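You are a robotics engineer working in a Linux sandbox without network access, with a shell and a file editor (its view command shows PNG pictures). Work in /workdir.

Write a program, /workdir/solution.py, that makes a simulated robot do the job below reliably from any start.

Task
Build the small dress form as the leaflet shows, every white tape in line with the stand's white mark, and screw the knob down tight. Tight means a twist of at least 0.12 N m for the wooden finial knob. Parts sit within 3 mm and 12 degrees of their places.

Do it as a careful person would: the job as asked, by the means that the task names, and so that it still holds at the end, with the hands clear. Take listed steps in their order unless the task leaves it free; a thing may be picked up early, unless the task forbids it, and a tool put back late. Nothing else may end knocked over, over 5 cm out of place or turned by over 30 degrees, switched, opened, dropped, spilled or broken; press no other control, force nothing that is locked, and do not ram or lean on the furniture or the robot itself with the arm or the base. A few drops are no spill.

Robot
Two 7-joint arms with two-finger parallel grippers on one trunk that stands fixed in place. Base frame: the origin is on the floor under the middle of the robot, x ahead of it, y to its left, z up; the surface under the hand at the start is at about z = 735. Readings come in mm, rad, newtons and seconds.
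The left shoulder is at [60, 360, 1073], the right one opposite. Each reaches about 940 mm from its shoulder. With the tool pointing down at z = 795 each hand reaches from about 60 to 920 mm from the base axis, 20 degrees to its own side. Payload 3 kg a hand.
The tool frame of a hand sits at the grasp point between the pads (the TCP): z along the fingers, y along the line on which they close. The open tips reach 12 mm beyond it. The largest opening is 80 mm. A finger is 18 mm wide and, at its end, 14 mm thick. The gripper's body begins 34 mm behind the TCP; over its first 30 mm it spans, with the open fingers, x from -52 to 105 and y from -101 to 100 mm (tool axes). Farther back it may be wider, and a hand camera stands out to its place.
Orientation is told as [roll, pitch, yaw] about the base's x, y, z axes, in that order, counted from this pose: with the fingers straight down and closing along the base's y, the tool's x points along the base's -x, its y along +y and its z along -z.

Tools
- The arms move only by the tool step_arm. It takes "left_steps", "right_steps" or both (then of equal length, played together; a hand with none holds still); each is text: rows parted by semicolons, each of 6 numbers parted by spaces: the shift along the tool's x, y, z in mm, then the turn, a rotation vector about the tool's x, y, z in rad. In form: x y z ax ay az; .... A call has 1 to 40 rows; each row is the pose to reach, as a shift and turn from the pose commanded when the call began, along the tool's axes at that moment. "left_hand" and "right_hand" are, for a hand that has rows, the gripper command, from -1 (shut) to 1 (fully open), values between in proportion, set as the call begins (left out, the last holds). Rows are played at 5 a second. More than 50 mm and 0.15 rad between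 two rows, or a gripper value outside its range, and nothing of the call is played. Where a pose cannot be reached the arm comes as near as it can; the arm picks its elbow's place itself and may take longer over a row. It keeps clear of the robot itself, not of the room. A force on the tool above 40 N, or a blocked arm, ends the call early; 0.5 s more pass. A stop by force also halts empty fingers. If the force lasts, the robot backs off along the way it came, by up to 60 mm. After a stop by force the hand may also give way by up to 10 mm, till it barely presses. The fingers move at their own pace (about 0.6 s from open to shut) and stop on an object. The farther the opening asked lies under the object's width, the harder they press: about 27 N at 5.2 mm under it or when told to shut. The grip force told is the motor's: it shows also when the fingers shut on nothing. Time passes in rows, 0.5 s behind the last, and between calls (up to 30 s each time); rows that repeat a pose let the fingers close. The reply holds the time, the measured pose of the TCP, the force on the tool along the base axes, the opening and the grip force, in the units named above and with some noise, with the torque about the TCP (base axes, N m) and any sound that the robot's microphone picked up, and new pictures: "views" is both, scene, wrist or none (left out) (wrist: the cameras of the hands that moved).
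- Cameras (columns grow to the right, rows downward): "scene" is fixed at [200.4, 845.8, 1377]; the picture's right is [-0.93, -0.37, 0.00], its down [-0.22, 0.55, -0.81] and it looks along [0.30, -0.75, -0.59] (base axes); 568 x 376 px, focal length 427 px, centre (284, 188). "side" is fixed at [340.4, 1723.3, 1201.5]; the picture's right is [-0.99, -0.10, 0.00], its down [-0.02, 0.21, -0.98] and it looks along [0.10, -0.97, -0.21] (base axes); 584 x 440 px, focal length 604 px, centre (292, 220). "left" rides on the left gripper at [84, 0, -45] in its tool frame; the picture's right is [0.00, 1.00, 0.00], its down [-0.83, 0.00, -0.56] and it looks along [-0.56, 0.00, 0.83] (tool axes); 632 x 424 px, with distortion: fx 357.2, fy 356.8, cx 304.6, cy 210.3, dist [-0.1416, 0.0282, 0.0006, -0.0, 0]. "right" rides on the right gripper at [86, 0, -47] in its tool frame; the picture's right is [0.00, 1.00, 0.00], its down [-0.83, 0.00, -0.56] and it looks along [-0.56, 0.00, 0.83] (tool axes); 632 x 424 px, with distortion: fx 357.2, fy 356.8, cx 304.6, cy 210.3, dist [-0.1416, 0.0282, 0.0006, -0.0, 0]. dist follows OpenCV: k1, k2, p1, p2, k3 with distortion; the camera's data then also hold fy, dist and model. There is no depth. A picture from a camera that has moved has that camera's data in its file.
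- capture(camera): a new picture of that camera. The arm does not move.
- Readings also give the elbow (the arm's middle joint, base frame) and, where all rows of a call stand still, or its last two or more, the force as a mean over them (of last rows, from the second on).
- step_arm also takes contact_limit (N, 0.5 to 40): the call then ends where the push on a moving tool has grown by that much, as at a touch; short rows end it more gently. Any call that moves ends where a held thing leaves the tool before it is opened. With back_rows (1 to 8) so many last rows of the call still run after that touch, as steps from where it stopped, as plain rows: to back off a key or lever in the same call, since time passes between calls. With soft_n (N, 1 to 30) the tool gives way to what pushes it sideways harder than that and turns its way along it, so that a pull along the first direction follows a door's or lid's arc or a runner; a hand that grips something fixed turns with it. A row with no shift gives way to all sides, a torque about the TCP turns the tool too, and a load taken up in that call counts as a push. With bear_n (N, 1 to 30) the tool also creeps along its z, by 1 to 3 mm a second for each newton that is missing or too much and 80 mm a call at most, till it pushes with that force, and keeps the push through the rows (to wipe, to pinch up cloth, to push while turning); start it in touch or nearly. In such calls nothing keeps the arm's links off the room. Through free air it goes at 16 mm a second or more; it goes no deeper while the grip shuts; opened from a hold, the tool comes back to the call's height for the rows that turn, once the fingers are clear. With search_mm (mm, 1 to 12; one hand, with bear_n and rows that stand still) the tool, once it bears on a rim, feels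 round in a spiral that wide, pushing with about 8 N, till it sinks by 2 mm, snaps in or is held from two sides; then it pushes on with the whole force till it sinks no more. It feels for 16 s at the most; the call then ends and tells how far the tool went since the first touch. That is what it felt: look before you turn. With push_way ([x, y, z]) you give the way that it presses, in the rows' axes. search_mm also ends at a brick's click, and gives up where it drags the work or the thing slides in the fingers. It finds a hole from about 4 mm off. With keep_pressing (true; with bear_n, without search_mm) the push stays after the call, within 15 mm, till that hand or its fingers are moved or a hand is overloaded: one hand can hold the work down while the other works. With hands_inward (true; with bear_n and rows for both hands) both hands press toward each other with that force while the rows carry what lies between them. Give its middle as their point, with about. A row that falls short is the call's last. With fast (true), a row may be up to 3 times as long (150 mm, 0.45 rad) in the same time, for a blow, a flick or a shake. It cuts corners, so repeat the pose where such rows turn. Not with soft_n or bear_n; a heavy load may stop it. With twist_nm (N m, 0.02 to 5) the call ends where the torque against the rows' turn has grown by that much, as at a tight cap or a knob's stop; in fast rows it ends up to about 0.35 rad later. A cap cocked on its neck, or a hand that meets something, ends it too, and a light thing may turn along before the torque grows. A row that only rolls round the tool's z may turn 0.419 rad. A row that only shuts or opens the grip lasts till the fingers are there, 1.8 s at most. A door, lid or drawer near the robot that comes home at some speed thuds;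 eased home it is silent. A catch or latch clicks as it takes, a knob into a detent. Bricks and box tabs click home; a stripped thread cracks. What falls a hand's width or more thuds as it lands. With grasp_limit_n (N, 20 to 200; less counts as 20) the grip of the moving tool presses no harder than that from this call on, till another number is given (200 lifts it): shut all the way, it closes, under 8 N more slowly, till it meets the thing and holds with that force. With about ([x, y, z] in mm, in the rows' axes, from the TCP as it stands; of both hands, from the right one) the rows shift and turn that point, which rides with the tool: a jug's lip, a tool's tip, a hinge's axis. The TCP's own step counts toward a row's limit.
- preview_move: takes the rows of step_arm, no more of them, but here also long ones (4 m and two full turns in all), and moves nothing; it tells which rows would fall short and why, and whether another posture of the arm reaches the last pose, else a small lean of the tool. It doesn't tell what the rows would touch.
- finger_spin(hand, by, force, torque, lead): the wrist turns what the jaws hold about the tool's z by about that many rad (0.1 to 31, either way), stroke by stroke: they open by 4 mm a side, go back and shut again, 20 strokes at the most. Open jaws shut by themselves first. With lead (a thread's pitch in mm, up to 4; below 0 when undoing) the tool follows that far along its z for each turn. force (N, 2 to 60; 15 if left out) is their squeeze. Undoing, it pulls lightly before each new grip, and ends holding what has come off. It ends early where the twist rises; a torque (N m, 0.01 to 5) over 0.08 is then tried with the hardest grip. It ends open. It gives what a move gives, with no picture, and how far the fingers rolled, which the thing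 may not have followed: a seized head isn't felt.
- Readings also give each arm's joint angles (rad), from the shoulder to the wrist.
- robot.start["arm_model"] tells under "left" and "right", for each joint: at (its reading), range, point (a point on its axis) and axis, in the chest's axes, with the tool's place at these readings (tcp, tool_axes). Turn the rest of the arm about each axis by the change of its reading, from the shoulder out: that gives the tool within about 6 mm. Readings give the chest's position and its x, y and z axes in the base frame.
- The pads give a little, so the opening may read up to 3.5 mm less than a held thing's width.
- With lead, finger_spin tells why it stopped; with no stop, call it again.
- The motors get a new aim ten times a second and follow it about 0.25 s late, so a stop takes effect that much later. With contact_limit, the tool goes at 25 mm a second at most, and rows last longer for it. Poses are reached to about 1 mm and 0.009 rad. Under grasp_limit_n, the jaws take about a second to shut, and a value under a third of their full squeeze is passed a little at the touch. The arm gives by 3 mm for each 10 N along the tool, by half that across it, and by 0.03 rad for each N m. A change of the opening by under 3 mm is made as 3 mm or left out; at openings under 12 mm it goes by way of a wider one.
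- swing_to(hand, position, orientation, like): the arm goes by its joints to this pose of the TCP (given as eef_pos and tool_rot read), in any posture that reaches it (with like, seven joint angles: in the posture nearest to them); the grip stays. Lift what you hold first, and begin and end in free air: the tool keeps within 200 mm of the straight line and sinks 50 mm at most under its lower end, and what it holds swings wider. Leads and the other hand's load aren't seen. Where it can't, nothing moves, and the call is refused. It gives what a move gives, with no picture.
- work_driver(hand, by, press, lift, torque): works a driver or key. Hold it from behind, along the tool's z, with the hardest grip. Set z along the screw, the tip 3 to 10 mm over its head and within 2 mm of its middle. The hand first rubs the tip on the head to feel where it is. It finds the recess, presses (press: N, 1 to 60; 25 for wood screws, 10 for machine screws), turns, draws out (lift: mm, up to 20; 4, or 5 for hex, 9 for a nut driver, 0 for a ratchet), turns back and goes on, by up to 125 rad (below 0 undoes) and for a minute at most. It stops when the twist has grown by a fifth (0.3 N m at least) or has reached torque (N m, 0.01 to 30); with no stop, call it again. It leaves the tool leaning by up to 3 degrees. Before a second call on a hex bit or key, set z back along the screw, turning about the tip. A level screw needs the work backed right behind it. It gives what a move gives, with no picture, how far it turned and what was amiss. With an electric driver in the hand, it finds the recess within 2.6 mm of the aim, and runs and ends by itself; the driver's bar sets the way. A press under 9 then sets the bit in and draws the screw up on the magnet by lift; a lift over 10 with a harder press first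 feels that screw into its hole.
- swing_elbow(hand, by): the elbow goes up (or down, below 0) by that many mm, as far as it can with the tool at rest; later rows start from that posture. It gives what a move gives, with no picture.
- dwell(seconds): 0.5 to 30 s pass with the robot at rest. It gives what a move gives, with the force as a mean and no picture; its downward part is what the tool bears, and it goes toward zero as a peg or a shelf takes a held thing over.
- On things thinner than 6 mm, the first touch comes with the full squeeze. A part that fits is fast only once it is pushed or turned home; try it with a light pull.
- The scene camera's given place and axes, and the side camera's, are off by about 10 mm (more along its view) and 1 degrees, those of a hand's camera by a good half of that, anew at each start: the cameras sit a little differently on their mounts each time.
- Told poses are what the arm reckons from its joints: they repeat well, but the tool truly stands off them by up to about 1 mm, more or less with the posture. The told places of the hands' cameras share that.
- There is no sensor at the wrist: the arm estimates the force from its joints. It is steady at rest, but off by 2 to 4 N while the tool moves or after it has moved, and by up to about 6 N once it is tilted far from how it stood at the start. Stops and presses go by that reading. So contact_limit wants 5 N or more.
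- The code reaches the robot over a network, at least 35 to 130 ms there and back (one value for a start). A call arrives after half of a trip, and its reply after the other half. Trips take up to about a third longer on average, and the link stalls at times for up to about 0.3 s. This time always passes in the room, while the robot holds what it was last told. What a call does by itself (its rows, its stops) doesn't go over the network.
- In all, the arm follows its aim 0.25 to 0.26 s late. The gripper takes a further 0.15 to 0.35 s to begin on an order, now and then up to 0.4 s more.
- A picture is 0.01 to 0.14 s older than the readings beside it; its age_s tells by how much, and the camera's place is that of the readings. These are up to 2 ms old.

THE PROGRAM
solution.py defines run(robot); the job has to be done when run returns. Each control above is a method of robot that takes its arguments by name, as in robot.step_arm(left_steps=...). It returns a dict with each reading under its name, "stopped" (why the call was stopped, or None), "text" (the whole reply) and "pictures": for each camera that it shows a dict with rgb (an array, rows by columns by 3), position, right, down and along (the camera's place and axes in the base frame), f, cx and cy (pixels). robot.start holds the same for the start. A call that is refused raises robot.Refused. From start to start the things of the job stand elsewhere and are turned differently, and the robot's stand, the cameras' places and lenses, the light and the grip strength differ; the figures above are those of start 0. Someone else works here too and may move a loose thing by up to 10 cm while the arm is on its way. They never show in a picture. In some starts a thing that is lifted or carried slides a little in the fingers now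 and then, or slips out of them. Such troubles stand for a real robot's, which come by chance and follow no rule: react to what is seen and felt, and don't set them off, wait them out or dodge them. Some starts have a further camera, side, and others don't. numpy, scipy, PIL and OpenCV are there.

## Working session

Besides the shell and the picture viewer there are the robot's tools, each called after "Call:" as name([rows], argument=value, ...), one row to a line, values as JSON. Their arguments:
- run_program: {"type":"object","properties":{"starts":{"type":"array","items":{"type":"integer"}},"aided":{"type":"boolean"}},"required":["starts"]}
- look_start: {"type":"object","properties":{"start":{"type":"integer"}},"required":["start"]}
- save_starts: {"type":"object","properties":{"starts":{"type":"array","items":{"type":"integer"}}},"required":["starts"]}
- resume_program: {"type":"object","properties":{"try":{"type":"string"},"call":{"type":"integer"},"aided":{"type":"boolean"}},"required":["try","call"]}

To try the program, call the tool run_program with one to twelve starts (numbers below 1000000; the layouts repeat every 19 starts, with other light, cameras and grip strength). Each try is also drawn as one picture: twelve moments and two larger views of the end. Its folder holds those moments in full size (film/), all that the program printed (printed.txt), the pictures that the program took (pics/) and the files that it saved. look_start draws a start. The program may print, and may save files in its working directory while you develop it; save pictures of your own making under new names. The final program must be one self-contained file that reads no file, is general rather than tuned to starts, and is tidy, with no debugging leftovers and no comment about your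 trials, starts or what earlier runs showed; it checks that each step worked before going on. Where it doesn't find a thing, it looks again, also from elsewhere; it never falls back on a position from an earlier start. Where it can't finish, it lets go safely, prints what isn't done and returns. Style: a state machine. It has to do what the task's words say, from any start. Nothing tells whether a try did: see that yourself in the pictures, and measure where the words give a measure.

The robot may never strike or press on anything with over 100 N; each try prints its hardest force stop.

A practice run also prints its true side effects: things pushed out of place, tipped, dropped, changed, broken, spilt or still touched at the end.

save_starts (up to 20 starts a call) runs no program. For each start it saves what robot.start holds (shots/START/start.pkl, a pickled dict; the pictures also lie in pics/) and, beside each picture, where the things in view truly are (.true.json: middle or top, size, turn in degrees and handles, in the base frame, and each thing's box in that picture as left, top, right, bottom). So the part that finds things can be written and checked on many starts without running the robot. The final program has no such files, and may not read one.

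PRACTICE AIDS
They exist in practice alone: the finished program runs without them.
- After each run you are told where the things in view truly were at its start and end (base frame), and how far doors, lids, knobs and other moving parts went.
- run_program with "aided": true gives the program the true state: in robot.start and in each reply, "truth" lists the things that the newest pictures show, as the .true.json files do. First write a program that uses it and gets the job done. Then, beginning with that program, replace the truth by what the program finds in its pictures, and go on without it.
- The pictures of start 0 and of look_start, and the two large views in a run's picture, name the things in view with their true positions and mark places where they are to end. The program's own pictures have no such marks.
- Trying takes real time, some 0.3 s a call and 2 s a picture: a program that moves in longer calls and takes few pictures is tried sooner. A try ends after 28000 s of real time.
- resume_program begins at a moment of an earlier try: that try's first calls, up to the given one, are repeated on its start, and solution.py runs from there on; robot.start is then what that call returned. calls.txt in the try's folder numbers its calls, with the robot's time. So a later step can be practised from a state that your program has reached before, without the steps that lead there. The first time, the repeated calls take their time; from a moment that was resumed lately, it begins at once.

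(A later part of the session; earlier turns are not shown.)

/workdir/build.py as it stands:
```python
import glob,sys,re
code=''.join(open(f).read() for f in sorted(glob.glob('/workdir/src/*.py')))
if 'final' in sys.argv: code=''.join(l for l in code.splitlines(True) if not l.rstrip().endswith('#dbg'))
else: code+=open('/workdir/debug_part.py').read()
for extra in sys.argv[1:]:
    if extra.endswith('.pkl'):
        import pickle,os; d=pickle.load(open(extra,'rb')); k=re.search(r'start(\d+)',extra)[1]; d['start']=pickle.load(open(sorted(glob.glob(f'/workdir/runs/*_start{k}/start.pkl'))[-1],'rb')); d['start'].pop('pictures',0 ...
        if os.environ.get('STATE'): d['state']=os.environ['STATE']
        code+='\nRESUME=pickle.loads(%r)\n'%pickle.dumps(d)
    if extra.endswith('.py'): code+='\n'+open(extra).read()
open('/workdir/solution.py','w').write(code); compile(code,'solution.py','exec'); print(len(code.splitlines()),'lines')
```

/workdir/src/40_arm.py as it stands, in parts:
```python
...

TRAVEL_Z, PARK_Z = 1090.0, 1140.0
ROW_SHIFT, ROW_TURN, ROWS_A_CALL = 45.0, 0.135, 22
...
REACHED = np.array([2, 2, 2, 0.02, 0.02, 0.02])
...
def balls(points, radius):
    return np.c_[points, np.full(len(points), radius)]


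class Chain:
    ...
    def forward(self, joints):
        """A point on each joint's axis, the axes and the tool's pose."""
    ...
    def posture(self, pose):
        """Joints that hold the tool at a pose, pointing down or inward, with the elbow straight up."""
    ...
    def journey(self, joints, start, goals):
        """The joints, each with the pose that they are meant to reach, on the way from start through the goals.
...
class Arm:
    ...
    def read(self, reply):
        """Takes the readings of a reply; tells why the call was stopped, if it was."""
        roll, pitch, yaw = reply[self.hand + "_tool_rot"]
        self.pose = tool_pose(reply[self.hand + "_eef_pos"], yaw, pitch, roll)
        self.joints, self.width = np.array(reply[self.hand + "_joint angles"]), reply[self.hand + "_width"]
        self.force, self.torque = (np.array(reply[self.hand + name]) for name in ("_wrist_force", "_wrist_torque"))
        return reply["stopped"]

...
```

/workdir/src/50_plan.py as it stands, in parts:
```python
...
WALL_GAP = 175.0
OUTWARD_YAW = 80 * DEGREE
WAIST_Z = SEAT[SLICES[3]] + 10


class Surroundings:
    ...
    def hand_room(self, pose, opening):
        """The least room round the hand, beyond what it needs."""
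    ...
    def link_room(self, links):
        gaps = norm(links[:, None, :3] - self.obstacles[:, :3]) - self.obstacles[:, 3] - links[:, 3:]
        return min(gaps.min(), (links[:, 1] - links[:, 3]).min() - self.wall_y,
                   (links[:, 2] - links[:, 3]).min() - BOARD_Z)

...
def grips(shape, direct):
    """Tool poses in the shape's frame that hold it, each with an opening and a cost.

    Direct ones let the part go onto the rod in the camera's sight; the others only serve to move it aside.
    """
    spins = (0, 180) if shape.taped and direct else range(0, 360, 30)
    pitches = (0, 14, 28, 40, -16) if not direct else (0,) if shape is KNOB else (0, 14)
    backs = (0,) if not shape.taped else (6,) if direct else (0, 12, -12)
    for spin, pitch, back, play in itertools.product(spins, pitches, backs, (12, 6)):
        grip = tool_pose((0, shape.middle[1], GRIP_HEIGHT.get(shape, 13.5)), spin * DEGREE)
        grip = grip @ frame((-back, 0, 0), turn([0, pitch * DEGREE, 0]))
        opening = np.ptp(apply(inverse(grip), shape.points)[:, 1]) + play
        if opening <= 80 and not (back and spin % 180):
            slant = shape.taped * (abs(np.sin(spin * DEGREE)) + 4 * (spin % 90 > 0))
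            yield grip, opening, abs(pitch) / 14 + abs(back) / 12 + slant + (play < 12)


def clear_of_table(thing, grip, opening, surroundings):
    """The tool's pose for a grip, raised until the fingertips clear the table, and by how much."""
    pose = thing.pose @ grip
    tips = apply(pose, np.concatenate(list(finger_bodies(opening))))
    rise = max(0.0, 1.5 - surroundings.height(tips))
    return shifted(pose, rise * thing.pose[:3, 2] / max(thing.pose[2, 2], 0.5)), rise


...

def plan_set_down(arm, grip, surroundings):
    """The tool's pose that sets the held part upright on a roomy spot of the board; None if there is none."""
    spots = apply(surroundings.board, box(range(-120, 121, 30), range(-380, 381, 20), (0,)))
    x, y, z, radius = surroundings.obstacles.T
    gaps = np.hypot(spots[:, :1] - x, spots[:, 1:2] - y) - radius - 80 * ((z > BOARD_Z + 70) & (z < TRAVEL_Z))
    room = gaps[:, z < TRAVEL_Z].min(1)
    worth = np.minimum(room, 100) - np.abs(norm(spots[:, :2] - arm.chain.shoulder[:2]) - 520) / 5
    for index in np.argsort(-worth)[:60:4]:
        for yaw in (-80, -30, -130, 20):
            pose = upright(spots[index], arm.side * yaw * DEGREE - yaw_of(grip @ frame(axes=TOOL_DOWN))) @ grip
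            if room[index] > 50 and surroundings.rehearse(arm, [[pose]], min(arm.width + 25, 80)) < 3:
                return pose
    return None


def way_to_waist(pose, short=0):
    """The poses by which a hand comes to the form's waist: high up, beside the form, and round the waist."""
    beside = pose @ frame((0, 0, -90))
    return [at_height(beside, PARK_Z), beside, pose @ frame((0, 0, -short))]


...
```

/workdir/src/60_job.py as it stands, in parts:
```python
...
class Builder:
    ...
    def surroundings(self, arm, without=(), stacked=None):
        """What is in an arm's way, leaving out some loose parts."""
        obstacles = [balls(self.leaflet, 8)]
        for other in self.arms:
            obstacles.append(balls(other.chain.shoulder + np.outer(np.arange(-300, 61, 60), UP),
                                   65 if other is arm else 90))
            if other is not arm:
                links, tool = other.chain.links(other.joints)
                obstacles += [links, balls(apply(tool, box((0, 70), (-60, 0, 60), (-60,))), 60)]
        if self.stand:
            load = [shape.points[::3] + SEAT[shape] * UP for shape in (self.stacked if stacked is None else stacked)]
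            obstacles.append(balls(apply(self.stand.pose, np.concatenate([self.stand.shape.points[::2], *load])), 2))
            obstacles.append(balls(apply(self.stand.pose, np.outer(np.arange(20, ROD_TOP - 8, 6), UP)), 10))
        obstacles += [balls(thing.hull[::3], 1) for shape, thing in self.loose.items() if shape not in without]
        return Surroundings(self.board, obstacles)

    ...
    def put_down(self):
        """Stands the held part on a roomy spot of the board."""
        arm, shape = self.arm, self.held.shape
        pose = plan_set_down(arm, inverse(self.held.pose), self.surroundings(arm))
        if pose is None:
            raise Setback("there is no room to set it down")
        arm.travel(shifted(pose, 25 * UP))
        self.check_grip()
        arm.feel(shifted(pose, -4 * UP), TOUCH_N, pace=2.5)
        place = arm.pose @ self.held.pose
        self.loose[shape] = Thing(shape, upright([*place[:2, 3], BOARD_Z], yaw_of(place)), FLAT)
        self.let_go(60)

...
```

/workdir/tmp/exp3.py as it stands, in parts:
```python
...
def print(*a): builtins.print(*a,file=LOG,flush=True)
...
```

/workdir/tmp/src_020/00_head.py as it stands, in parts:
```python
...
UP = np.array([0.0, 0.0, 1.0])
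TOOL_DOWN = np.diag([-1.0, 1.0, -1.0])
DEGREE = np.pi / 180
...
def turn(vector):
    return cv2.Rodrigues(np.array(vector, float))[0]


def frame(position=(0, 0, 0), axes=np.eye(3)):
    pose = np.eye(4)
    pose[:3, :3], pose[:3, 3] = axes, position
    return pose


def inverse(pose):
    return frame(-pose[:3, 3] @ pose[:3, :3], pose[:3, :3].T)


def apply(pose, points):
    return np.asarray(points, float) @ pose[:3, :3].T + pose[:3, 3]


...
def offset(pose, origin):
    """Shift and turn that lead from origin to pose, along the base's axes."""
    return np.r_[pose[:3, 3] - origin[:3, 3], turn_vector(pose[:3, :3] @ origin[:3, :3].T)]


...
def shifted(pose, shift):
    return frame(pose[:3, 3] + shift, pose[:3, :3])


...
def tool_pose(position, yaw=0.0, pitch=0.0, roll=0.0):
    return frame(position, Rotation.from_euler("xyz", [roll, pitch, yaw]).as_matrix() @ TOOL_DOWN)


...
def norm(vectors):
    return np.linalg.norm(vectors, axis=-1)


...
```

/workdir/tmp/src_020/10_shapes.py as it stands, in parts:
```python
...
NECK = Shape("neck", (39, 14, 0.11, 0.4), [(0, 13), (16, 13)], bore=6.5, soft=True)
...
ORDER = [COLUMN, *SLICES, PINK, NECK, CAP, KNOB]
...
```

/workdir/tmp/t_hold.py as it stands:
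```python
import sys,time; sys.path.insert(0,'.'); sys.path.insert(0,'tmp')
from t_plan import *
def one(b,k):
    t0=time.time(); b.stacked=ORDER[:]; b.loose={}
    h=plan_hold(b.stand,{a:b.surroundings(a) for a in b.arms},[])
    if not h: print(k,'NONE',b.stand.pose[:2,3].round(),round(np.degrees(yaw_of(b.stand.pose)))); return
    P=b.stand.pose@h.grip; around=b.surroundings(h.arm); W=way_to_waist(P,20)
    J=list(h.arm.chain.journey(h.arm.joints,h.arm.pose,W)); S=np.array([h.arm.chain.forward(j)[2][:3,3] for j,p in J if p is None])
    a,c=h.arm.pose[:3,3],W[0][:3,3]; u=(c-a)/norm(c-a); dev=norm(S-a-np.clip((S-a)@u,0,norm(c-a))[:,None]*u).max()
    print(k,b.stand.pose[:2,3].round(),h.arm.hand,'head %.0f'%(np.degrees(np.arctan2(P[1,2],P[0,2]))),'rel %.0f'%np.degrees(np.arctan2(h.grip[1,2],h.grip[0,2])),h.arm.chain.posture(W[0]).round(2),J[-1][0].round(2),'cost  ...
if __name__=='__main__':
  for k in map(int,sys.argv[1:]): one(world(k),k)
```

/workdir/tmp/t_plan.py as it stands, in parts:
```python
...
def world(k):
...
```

```bash
cd /workdir && python - <<'E'
p='src/50_plan.py'; s=open(p).read()
s=s.replace("pitches = (0, 14, 28, 40, -16) if","pitches = (0, 14, 28, 40, 54, -16) if")
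s=s.replace("yield grip, opening, abs(pitch) / 14 + abs(back) / 12 + slant + (play < 12)","yield grip, opening, abs(pitch) / 14 + abs(back) / 4 + slant + (play < 12)")
s=s.replace('''def plan_set_down(arm, grip, surroundings):
    """The tool's pose that sets the held part upright on a roomy spot of the board; None if there is none."""
''','''def standing_grip(held):
    """The tool's pose over a spot on which it stands the held part, as nearly upright as the hand's bulk allows."""
    grip = inverse(held.pose)
    pitch = np.arcsin(grip[2, 0])
    grip = grip @ frame(axes=turn([0, np.clip(pitch, *PITCH_RANGE) - pitch, 0]))
    return shifted(grip, -apply(grip, held.hull)[:, 2].min() * UP)


def plan_set_down(arm, held, surroundings):
    """The tool's pose that stands the held part on a roomy spot of the board; None if there is none."""
    grip = standing_grip(held)
''')
s=s.replace("OUTWARD_YAW = 80 * DEGREE\n","OUTWARD_YAW = 80 * DEGREE\nPITCH_RANGE = np.array([-17, 40]) * DEGREE\n")
open(p,'w').write(s)
p='src/60_job.py'; s=open(p).read()
s=s.replace("plan_set_down(arm, inverse(self.held.pose), self.surroundings(arm))","plan_set_down(arm, self.held, self.surroundings(arm))")
open(p,'w').write(s)
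E
(python tmp/t_plan.py 0 1 2 3 4 5 6 7 8 9 > tmp/o1.txt 2>&1 & python tmp/t_plan.py 10 11 12 13 14 15 16 17 18 > tmp/o2.txt 2>&1; wait); cat tmp/o1.txt tmp/o2.txt
```

```text
0 3 s col:r7 pur:r49 blu:l-48 tea:r-143 gre:l-81 yel:r66p14 ora:l-171 red:l43p14 pin:r43 nec:l-94 nec:l-101 kno:r55
1 14 s col:r77 pur:l-75p28 ASIDE blu:l-7 tea:r-24 gre:l-6 ASIDE yel:r142p-7 ora:l-102 red:l44p14 pin:r40 nec:r-7p14 nec:l-42p28 ASIDE kno:l120p28 ASIDE
2 4 s col:r44 pur:r36p14 blu:l-125 tea:r56p14 gre:l40 yel:r-109 ora:l124 red:l9 pin:r-19p14 neck NONE nec:l-58 kno:r89 ASIDE
3 8 s col:l6p14 pur:r6p28 ASIDE blu:l57 tea:l-176p14 gre:l-153p14 yel:r2 ora:r123 red:l7p28 ASIDE pin:r22 nec:r-68 nec:r-155 kno:l7
4 3 s col:r138 pur:r-65 ASIDE blu:l-105 tea:l174 gre:l-84 yel:r-60p7 ora:l165 red:l-75p14 pin:r23 nec:l-180p25 nec:l-73 kno:r46
5 10 s col:r75 pur:l-66 blu:l-38 tea:l-112p-16 ASIDE gre:l33 ASIDE yel:r67 ora:l6 red:r-105p14 ASIDE pin:r110 nec:r173 nec:l44p40 ASIDE kno:l-70
6 7 s col:r66 pur:r-9 blu:l15 tea:r-8 gre:l137 yel:r49p-7 ora:l36 red:l-39 pin:r122 nec:l-54 nec:r115p-16 ASIDE kno:r-22p14 ASIDE
7 2 s col:r26 pur:r-79 blu:l-43 tea:r60 gre:l-104 yel:r12 ora:l46 red:l46 pin:r16 nec:r-9 nec:l-44 kno:r39
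8 4 s col:l-168 pur:r28p14 blu:l15 tea:l-84 gre:l156 ASIDE yel:r-3 ora:r134 red:r-33 pin:r72 nec:r-92 nec:r-63 kno:r62
9 10 s col:l-128 pur:l64p14 blu:l-74 tea:r147p-16 ASIDE gre:l-5 ASIDE yel:l-134p-16 ASIDE ora:r-96 red:l9p28 ASIDE pin:r177p40 ASIDE nec:r106 nec:l-163 kno:r127
10 6 s col:l-99 pur:r-5 blu:r104 tea:r-9 gre:l157p28 ASIDE yel:r-23 ora:l171 red:l-61 pin:r32 nec:r-36 nec:r101 kno:l-78
11 5 s col:r-1 pur:r-88 blu:l-175 tea:r110 gre:l-60 yel:r5p14 ora:l14 red:l-8 pin:r-33p14 nec:l-149p13 nec:l-90 kno:r-52
12 4 s col:r102 pur:r-65 blu:l93 tea:l-123 gre:r-49 yel:r33p14 ora:l-11 red:r-9 pin:r97 nec:r-14 nec:r137 kno:l-84
13 7 s col:r77 pur:r-54p28 ASIDE blu:l32 tea:r7 gre:l-5 ASIDE yel:r-42 ora:r-122p28 ASIDE red:l5 pin:r65 nec:r-45 nec:l0 kno:r-128
14 4 s col:l-106 pur:r170 blu:l-147 tea:l-21 gre:l14 ASIDE yel:r127 ora:r64p14 red:l-50 pin:r-88p29 ASIDE nec:l167 nec:l6 kno:r140
15 5 s col:l-151 pur:r66 blu:l-93 tea:r96 gre:r-3p14 yel:r158 ora:r-177 red:l2p14 pin:r-71 nec:r33 nec:l-127 kno:l-1
16 5 s col:l156 pur:r61 blu:l-35 tea:l-56 gre:l-100 ASIDE yel:r45p6 ora:l21 red:l36 pin:r152 nec:r138 nec:l-166 kno:r55p28 ASIDE
17 3 s col:l20p14 pur:r39 blu:l-12 tea:r57 gre:l72 yel:r13 ora:r14 red:l-25 pin:r18 nec:l-121 nec:r180p22 kno:r62
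18 3 s col:l171 pur:r7 blu:l-79 tea:l146 gre:l-10 yel:r-61p6 ora:l-59 red:r-129 pin:r23 nec:r90p-8 nec:l-46 ASIDE kno:r-49
```

```bash
cd /workdir && cat > tmp/t_why2.py <<'E'
import sys; sys.path.insert(0,'.'); sys.path.insert(0,'tmp')
from t_plan import *
k=int(sys.argv[1]); sh=[s for s in ORDER if s.name==sys.argv[2]][0]
b=world(k); th=b.loose[sh]
arm=b.arms[1]
around=b.surroundings(arm,[sh])
for grip,op,cost in grips(sh,False):
    pose,rise=clear_of_table(th,grip,op,around); room=around.hand_room(pose,op); a=Rotation.from_matrix(pose[:3,:3]@TOOL_DOWN).as_euler('xyz',True).round()
    lean=-pose[0,2]
    if lean>0.15 and op>35:
        why='room %.0f'%room; chain=arm.chain
        if room>0:
          for joints,p in chain.journey(arm.joints,arm.pose,[pose]):
            links,tool=chain.links(joints); h=around.hand_room(tool,op); l=around.link_room(links); sl=np.abs(joints[:,None]-chain.limits).min(1)
            if h<0 or l<0 or sl.min()<.06 or joints[3]<.51 or (p is not None and norm(offset(tool,p)/REACHED)>1):
                why='hand %.0f link %.0f slack j%d %.2f miss %s at %s'%(h,l,sl.argmin()+1,sl.min(),p is not None and norm(offset(tool,p)/REACHED).round(1),tool[:3,3].round()); break
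        print(arm.hand,a,'rise %.1f'%rise,why)
E
python tmp/t_why2.py 2 neck
```

```text
right [ 15.  28. -20.] rise 11.8 room 3
right [ 0. 12. -0.] rise 3.3 hand 45 link -6 slack j4 0.01 miss 0.0 at [ 287. -369.  965.]
right [ 0. 26.  0.] rise 4.4 room -2
right [-15.  28.  20.] rise 11.8 hand 32 link 18 slack j4 0.05 miss 0.0 at [ 282. -369.  887.]
```

```bash
cd /workdir && sed -i 's/^TRAVEL_Z, PARK_Z = 1090.0, 1140.0/TRAVEL_Z, PARK_Z = 1090.0, 1280.0/' src/40_arm.py && sed -i 's/return \[at_height(beside, PARK_Z), beside/return [at_height(beside, TRAVEL_Z + 50), beside/' src/50_plan.py && grep -n "PARK_Z" src/*.py && (python tmp/t_plan.py 0 1 2 3 4 5 6 7 8 9 > tmp/o1.txt 2>&1 & python tmp/t_plan.py 10 11 12 13 14 15 16 17 18 > tmp/o2.txt 2>&1; wait); cat tmp/o1.txt tmp/o2.txt; python - <<'E'
from PIL import Image
import glob
fs=sorted(glob.glob('/workdir/shots/*/pics/*side.png'))[:12]; print(len(fs))
W=Image.new('RGB',(4*390,3*294))
for i,f in enumerate(fs): W.paste(Image.open(f).convert('RGB').resize((390,294)),(i%4*390,i//4*294))
W.save('/workdir/tmp/sides.png')
E
```

```text
src/40_arm.py:3:TRAVEL_Z, PARK_Z = 1090.0, 1280.0
src/40_arm.py:183:        return tool_pose((450, self.rest_y, PARK_Z), -self.side * np.pi / 2)
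0 3 s col:r7 pur:r49 blu:l-48 tea:r-143 gre:l-81 yel:r66p14 ora:l-171 red:r-137 pin:r43 nec:l-94 nec:l-101 kno:r55
1 9 s col:r77 pur:l-75p28 ASIDE blu:l-7 tea:r-24 gre:l-6 ASIDE yel:r142p-7 ora:l-102 red:l44p14 pin:r40 nec:r-7p14 nec:r108 kno:l180
2 4 s col:r44 pur:r36p14 blu:l-125 tea:r56p14 gre:l40 yel:r-109 ora:l124 red:l9 pin:r-19p14 neck NONE nec:l-58 kno:r89 ASIDE
3 6 s col:l6p14 pur:l6 blu:l57 tea:l-176p14 gre:l-153p14 yel:r2 ora:r123 red:r-23 pin:r22 nec:r-68 nec:r-155 kno:l7
4 3 s col:r138 pur:r-65 ASIDE blu:l-105 tea:l174 gre:l-84 yel:r-60p7 ora:l165 red:l-75p14 pin:r23 nec:l-180p25 nec:l-73 kno:r46
5 9 s col:r75 pur:l-66 blu:l-38 tea:l-112 gre:l33 ASIDE yel:r67 ora:r6 red:r-105 ASIDE pin:r110 nec:r173 nec:l44p40 ASIDE kno:l-70
6 6 s col:r66 pur:r-9 blu:l15 tea:r-8 gre:l137 yel:r49p-7 ora:l36 red:r141 pin:r122 nec:l-54 nec:r115p-16 ASIDE kno:l-52p-16 ASIDE
7 2 s col:r26 pur:r-79 blu:l-43 tea:r60 gre:l-104 yel:r12 ora:l46 red:l46 pin:r16 nec:r-9 nec:l-44 kno:r39
8 4 s col:l-168 pur:r28p14 blu:l15 tea:l-84 gre:l156 ASIDE yel:r-3 ora:r134 red:r147 pin:r72 nec:r-92 nec:r-63 kno:r62
9 9 s col:l-128 pur:l64p14 blu:l-74 tea:l147p14 ASIDE gre:l-5 ASIDE yel:l-134 ora:r-96 red:l9p28 ASIDE pin:r177p40 ASIDE nec:r106 nec:l-163 kno:r127
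10 5 s col:l-99 pur:r-5 blu:r104 tea:r-9 gre:l157p28 ASIDE yel:r-23 ora:l171 red:l-61 pin:r32 nec:r-36 nec:r101 kno:l-78
11 4 s col:r-1 pur:r-88 blu:l-175 tea:r110 gre:l-60 yel:r5p14 ora:l14 red:r172 pin:r-33p14 nec:l-149p13 nec:l-90 kno:r-52
12 3 s col:r102 pur:r-65 blu:l93 tea:l-123 gre:r-49 yel:l-147 ora:l-11 red:r-9 pin:r97 nec:r-14 nec:r137 kno:l-84
13 4 s col:r77 pur:l126 blu:l32 tea:l7 gre:l-5 ASIDE yel:r-42 ora:r-122 red:l5 pin:r65 nec:r-45 nec:l0 kno:r-128
14 5 s col:l-106 pur:l-10 blu:l-147 tea:l-21 gre:l14 ASIDE yel:r127 ora:r64p14 red:l-50 pin:r-88p29 ASIDE nec:l167 nec:l6 kno:r140
15 5 s col:l-151 pur:r66 blu:l-93 tea:l-84 gre:r-3p14 yel:r158 ora:r-177 red:r-178 pin:r-71 nec:r33 nec:l-127 kno:l-1
16 4 s col:l156 pur:r61 blu:l-35 tea:l-56 gre:l-100 ASIDE yel:r45p6 ora:l21 red:l36 pin:r152 nec:r138 nec:l-166 kno:l-95
17 3 s col:l20p14 pur:r39 blu:l-12 tea:r57 gre:l72 yel:l13 ora:r14 red:l-25 pin:r18 nec:l-121 nec:r180p22 kno:r62
18 3 s col:l171 pur:r7 blu:l-79 tea:l146 gre:l-10 yel:r-61p6 ora:l-59 red:r-129 pin:r23 nec:r90p-8 nec:l-46 ASIDE kno:r-49
12
```

View /workdir/tmp/sides.png

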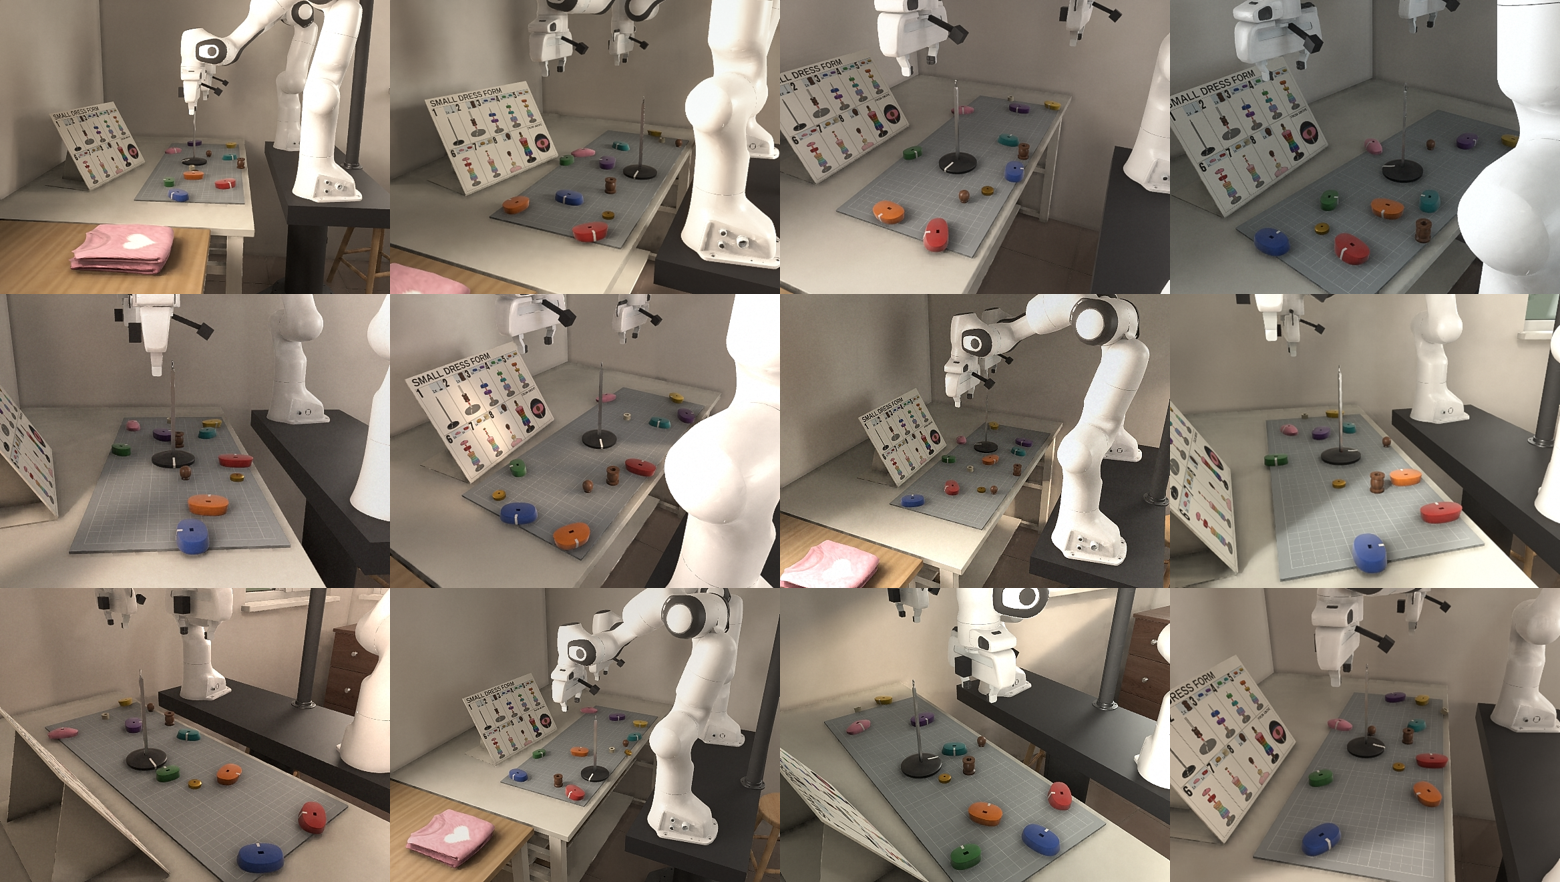

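```bash
cd /workdir && python tmp/t_why.py 2 neck 2>&1 | grep "^left"; cat > tmp/t3.py <<'E'
import sys; sys.path.insert(0,'.'); sys.path.insert(0,'tmp')
from t_plan import *
b=world(2); L,Rr=b.arms
print('right rest',Rr.pose[:3,3],Rr.joints.round(2)); print(Rr.chain.forward(Rr.joints)[0].round())
p=tool_pose((288,-369,1090),0,0); j=L.chain.posture(p); print(j.round(2)); print(L.chain.forward(j)[0].round())
links,_=L.chain.links(j); A=b.surroundings(L,[NECK]); gaps = norm(links[:, None, :3] - A.obstacles[:, :3]) - A.obstacles[:, 3] - links[:, 3:]
i,k=np.unravel_index(gaps.argmin(),gaps.shape); print(gaps.min(),links[i].round(),A.obstacles[k].round())
E
python tmp/t3.py
```

```text
left [  0.  28. 180.] rise 4.5 hand 33 link -8 slack j4 1.01 miss 0.0 at [ 286. -369. 1090.]
left [  0.  12. 180.] rise 3.3 hand 49 link -17 slack j2 0.99 miss 0.0 at [ 287. -369. 1007.]
left [ 0.  0. -0.] rise 1.6 hand 28 link -0 slack j7 0.81 miss 0.0 at [ 288. -369.  964.]
left [ 0. 12. -0.] rise 3.3 hand 18 link -12 slack j4 0.44 miss 3.3 at [ 285. -363. 1088.]
right rest [ 450. -450. 1280.] [-0.23 -0.47  0.    2.01 -0.    1.6  -1.8 ]
[[  60. -360. 1073.]
 [  60. -360. 1073.]
 [ -79. -328. 1355.]
 [  -7. -345. 1392.]
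 [ 364. -430. 1487.]
 [ 364. -430. 1487.]
 [ 450. -450. 1380.]]
[ 1.27  0.84  0.    0.76 -0.    1.55  1.27]
[[  60.  360. 1073.]
 [  60.  360. 1073.]
 [ 130.  136. 1284.]
 [ 146.   83. 1223.]
 [ 262. -285. 1297.]
 [ 262. -285. 1297.]
 [ 288. -369. 1190.]]
13.11255549773091 [ 288. -369. 1325.   58.] [ 390. -450. 1340.   60.]
```

```bash
cd /workdir && python - <<'E'
p='src/60_job.py'; s=open(p).read()
s=s.replace('''            obstacles.append(balls(other.chain.shoulder + np.outer(np.arange(-300, 61, 60), UP),
                                   65 if other is arm else 90))
''','''            obstacles.append(balls(other.chain.shoulder + np.outer(np.arange(-300, 61, 60), UP), 65))
''')
open(p,'w').write(s)
E
(python tmp/t_plan.py 0 1 2 3 4 5 6 7 8 9 > tmp/o1.txt 2>&1 & python tmp/t_plan.py 10 11 12 13 14 15 16 17 18 > tmp/o2.txt 2>&1; wait); cat tmp/o1.txt tmp/o2.txt | grep "ASIDE\|NONE";  (python tmp/t_hold.py 0 1 2 3 4 5 6 7 8 9 > tmp/o1.txt 2>&1 & python tmp/t_hold.py 10 11 12 13 14 15 16 17 18 > tmp/o2.txt 2>&1; wait); cat tmp/o1.txt tmp/o2.txt | cut -c1-150
```

```text
1 10 s col:r77 pur:l-75p28 ASIDE blu:l-7 tea:r-24 gre:l-6 ASIDE yel:r142p-7 ora:l-102 red:l44p14 pin:r40 nec:r-7p14 nec:r108 kno:l-0
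2 4 s col:r44 pur:r36p14 blu:l-125 tea:r56p14 gre:l40 yel:r-109 ora:l124 red:l9 pin:r-19p14 nec:l-0 ASIDE nec:l-58 kno:r89 ASIDE
4 3 s col:r138 pur:r-65 ASIDE blu:l-105 tea:l174 gre:l-84 yel:r-60p7 ora:l165 red:l-75p14 pin:r23 nec:l-180p25 nec:l-73 kno:r46
5 7 s col:r75 pur:l-66 blu:l-38 tea:l-112 gre:l33 ASIDE yel:r67 ora:r6 red:r105 ASIDE pin:r110 nec:r173 nec:r-106p14 kno:l-70
6 7 s col:r66 pur:r-9 blu:l15 tea:r-8 gre:l137 yel:r49p-7 ora:l36 red:r141 pin:r122 nec:l-54 nec:r115p-16 ASIDE kno:l-52p-16 ASIDE
8 4 s col:l-168 pur:r28p14 blu:l15 tea:l-84 gre:l156 ASIDE yel:r-3 ora:r134 red:r147 pin:r72 nec:r-92 nec:r-63 kno:r62
9 9 s col:l-128 pur:l64p14 blu:l-74 tea:l147p14 ASIDE gre:l-5 ASIDE yel:l-134 ora:r-96 red:l9p28 ASIDE pin:r177p40 ASIDE nec:r106 nec:l-163 kno:r127
10 6 s col:l-99 pur:r-5 blu:r104 tea:r-9 gre:l157p28 ASIDE yel:r-23 ora:l171 red:l-61 pin:r32 nec:r-36 nec:r101 kno:l-78
13 5 s col:r77 pur:l126 blu:l32 tea:l7 gre:l-5 ASIDE yel:r-42 ora:r-122 red:l5 pin:r65 nec:r-45 nec:l0 kno:r-128
14 4 s col:l-106 pur:l-10 blu:l-147 tea:l-21 gre:l14 ASIDE yel:r127 ora:r64p14 red:l-50 pin:r-88p29 ASIDE nec:l167 nec:l6 kno:r140
16 3 s col:l156 pur:r61 blu:l-35 tea:l-56 gre:l-100 ASIDE yel:r45p6 ora:l21 red:l36 pin:r152 nec:r138 nec:l-166 kno:l-95
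18 3 s col:l171 pur:r7 blu:l-79 tea:l146 gre:l-10 yel:r-61p6 ora:l-59 red:r-129 pin:r23 nec:r90p-8 nec:l-46 ASIDE kno:r-49
0 [506.   8.] right head 112 rel -0 [0.11 0.21 0.   2.01 1.39 1.78 0.9 ] [0.2  0.72 0.06 1.96 1.42 1.58 0.47] cost 0.7 minz 1148 dev 18
1 [329.  39.] right head 104 rel -75 [ 0.32 -0.41  0.    2.7   1.61  1.5   0.84] [0.41 0.44 0.09 2.53 1.81 1.47 0.16] cost 2.0 minz 1148 dev 32
2 [520. -60.] right head 90 rel 180 [-0.03 -0.09  0.    2.39  1.54  1.58  0.84] [0.05 0.57 0.08 2.26 1.67 1.47 0.31] cost 0.7 minz 1148 dev 18
3 [472.  73.] right head 104 rel -90 [0.29 0.03 0.   2.25 1.59 1.52 0.87] [0.37 0.64 0.07 2.1  1.71 1.45 0.39] cost 1.5 minz 1151 dev 28
4 [474. -13.] left head -99 rel 180 [ 0.14 -0.07  0.    2.37  1.54  1.57  0.85] [0.22 0.58 0.08 2.24 1.67 1.47 0.32] cost 0.7 minz 1148 dev 28
5 [471. 108.] left head -105 rel 180 [-0.15  0.02  0.    2.25  1.28  1.87  0.82] [-0.05  0.58  0.08  2.23  1.32  1.59  0.33] cost 0.7 minz 1143 dev 29
6 [573. -58.] right head 90 rel 180 [-0.02  0.05  0.    2.22  1.54  1.58  0.87] [0.06 0.65 0.07 2.09 1.65 1.47 0.4 ] cost 0.7 minz 1150 dev 19
7 [613. -28.] left head -89 rel 90 [0.18 0.17 0.   2.07 1.68 1.4  0.9 ] [0.25 0.75 0.06 1.89 1.82 1.37 0.47] cost 1.5 minz 1156 dev 16
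8 [464. -77.] left head -115 rel -90 [0.28 0.17 0.   2.07 1.46 1.68 0.9 ] [0.37 0.71 0.06 1.98 1.53 1.53 0.46] cost 1.5 minz 1149 dev 40
9 [470.  40.] left head -90 rel -0 [ 0.02 -0.24  0.    2.55  1.57  1.54  0.83] [0.11 0.5  0.09 2.4  1.74 1.47 0.24] cost 0.7 minz 1147 dev 23
10 [ 578. -181.] left head -103 rel 90 [0.42 0.39 0.   1.75 1.66 1.4  0.99] [0.49 0.93 0.05 1.56 1.77 1.35 0.63] cost 1.5 minz 1160 dev 50
11 [503. -22.] right head 114 rel -0 [0.05 0.23 0.   1.99 1.33 1.85 0.89] [0.15 0.71 0.06 1.96 1.34 1.63 0.46] cost 0.7 minz 1147 dev 22
12 [484.  86.] right head 92 rel -90 [ 0.37 -0.09  0.    2.38  1.78  1.31  0.82] [0.43 0.6  0.06 2.18 1.98 1.37 0.31] cost 1.5 minz 1157 dev 14
13 [504. -40.] right head 129 rel -90 [0.07 0.44 0.   1.68 1.21 2.07 0.93] [0.18 0.83 0.02 1.74 1.14 1.8  0.52] cost 1.5 minz 1149 dev 20
14 [ 572. -145.] left head -87 rel 180 [0.43 0.12 0.   2.12 1.87 1.19 0.84] [0.48 0.75 0.05 1.89 2.06 1.27 0.43] cost 0.7 minz 1163 dev 36
15 [469. -36.] right head 105 rel 180 [ 0.01 -0.01  0.    2.29  1.39  1.75  0.84] [0.11 0.59 0.08 2.21 1.47 1.54 0.34] cost 0.7 minz 1145 dev 25
16 [524. -34.] right head 81 rel -90 [ 0.11 -0.21  0.    2.51  1.74  1.36  0.82] [0.18 0.53 0.07 2.32 1.94 1.41 0.25] cost 1.5 minz 1154 dev 13
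17 [401. 207.] right head 92 rel -90 [ 0.74 -0.1   0.    2.38  2.06  1.05  0.74] [0.77 0.61 0.03 2.15 2.29 1.28 0.27] cost 1.5 minz 1167 dev 67
18 [570. -60.] right head 90 rel 180 [-0.03  0.04  0.    2.23  1.54  1.58  0.87] [0.05 0.64 0.07 2.1  1.65 1.47 0.39] cost 0.7 minz 1150 dev 19
```

```bash
cd /workdir && python build.py && cp -r src tmp/src_025
```

```text
1742 lines
```

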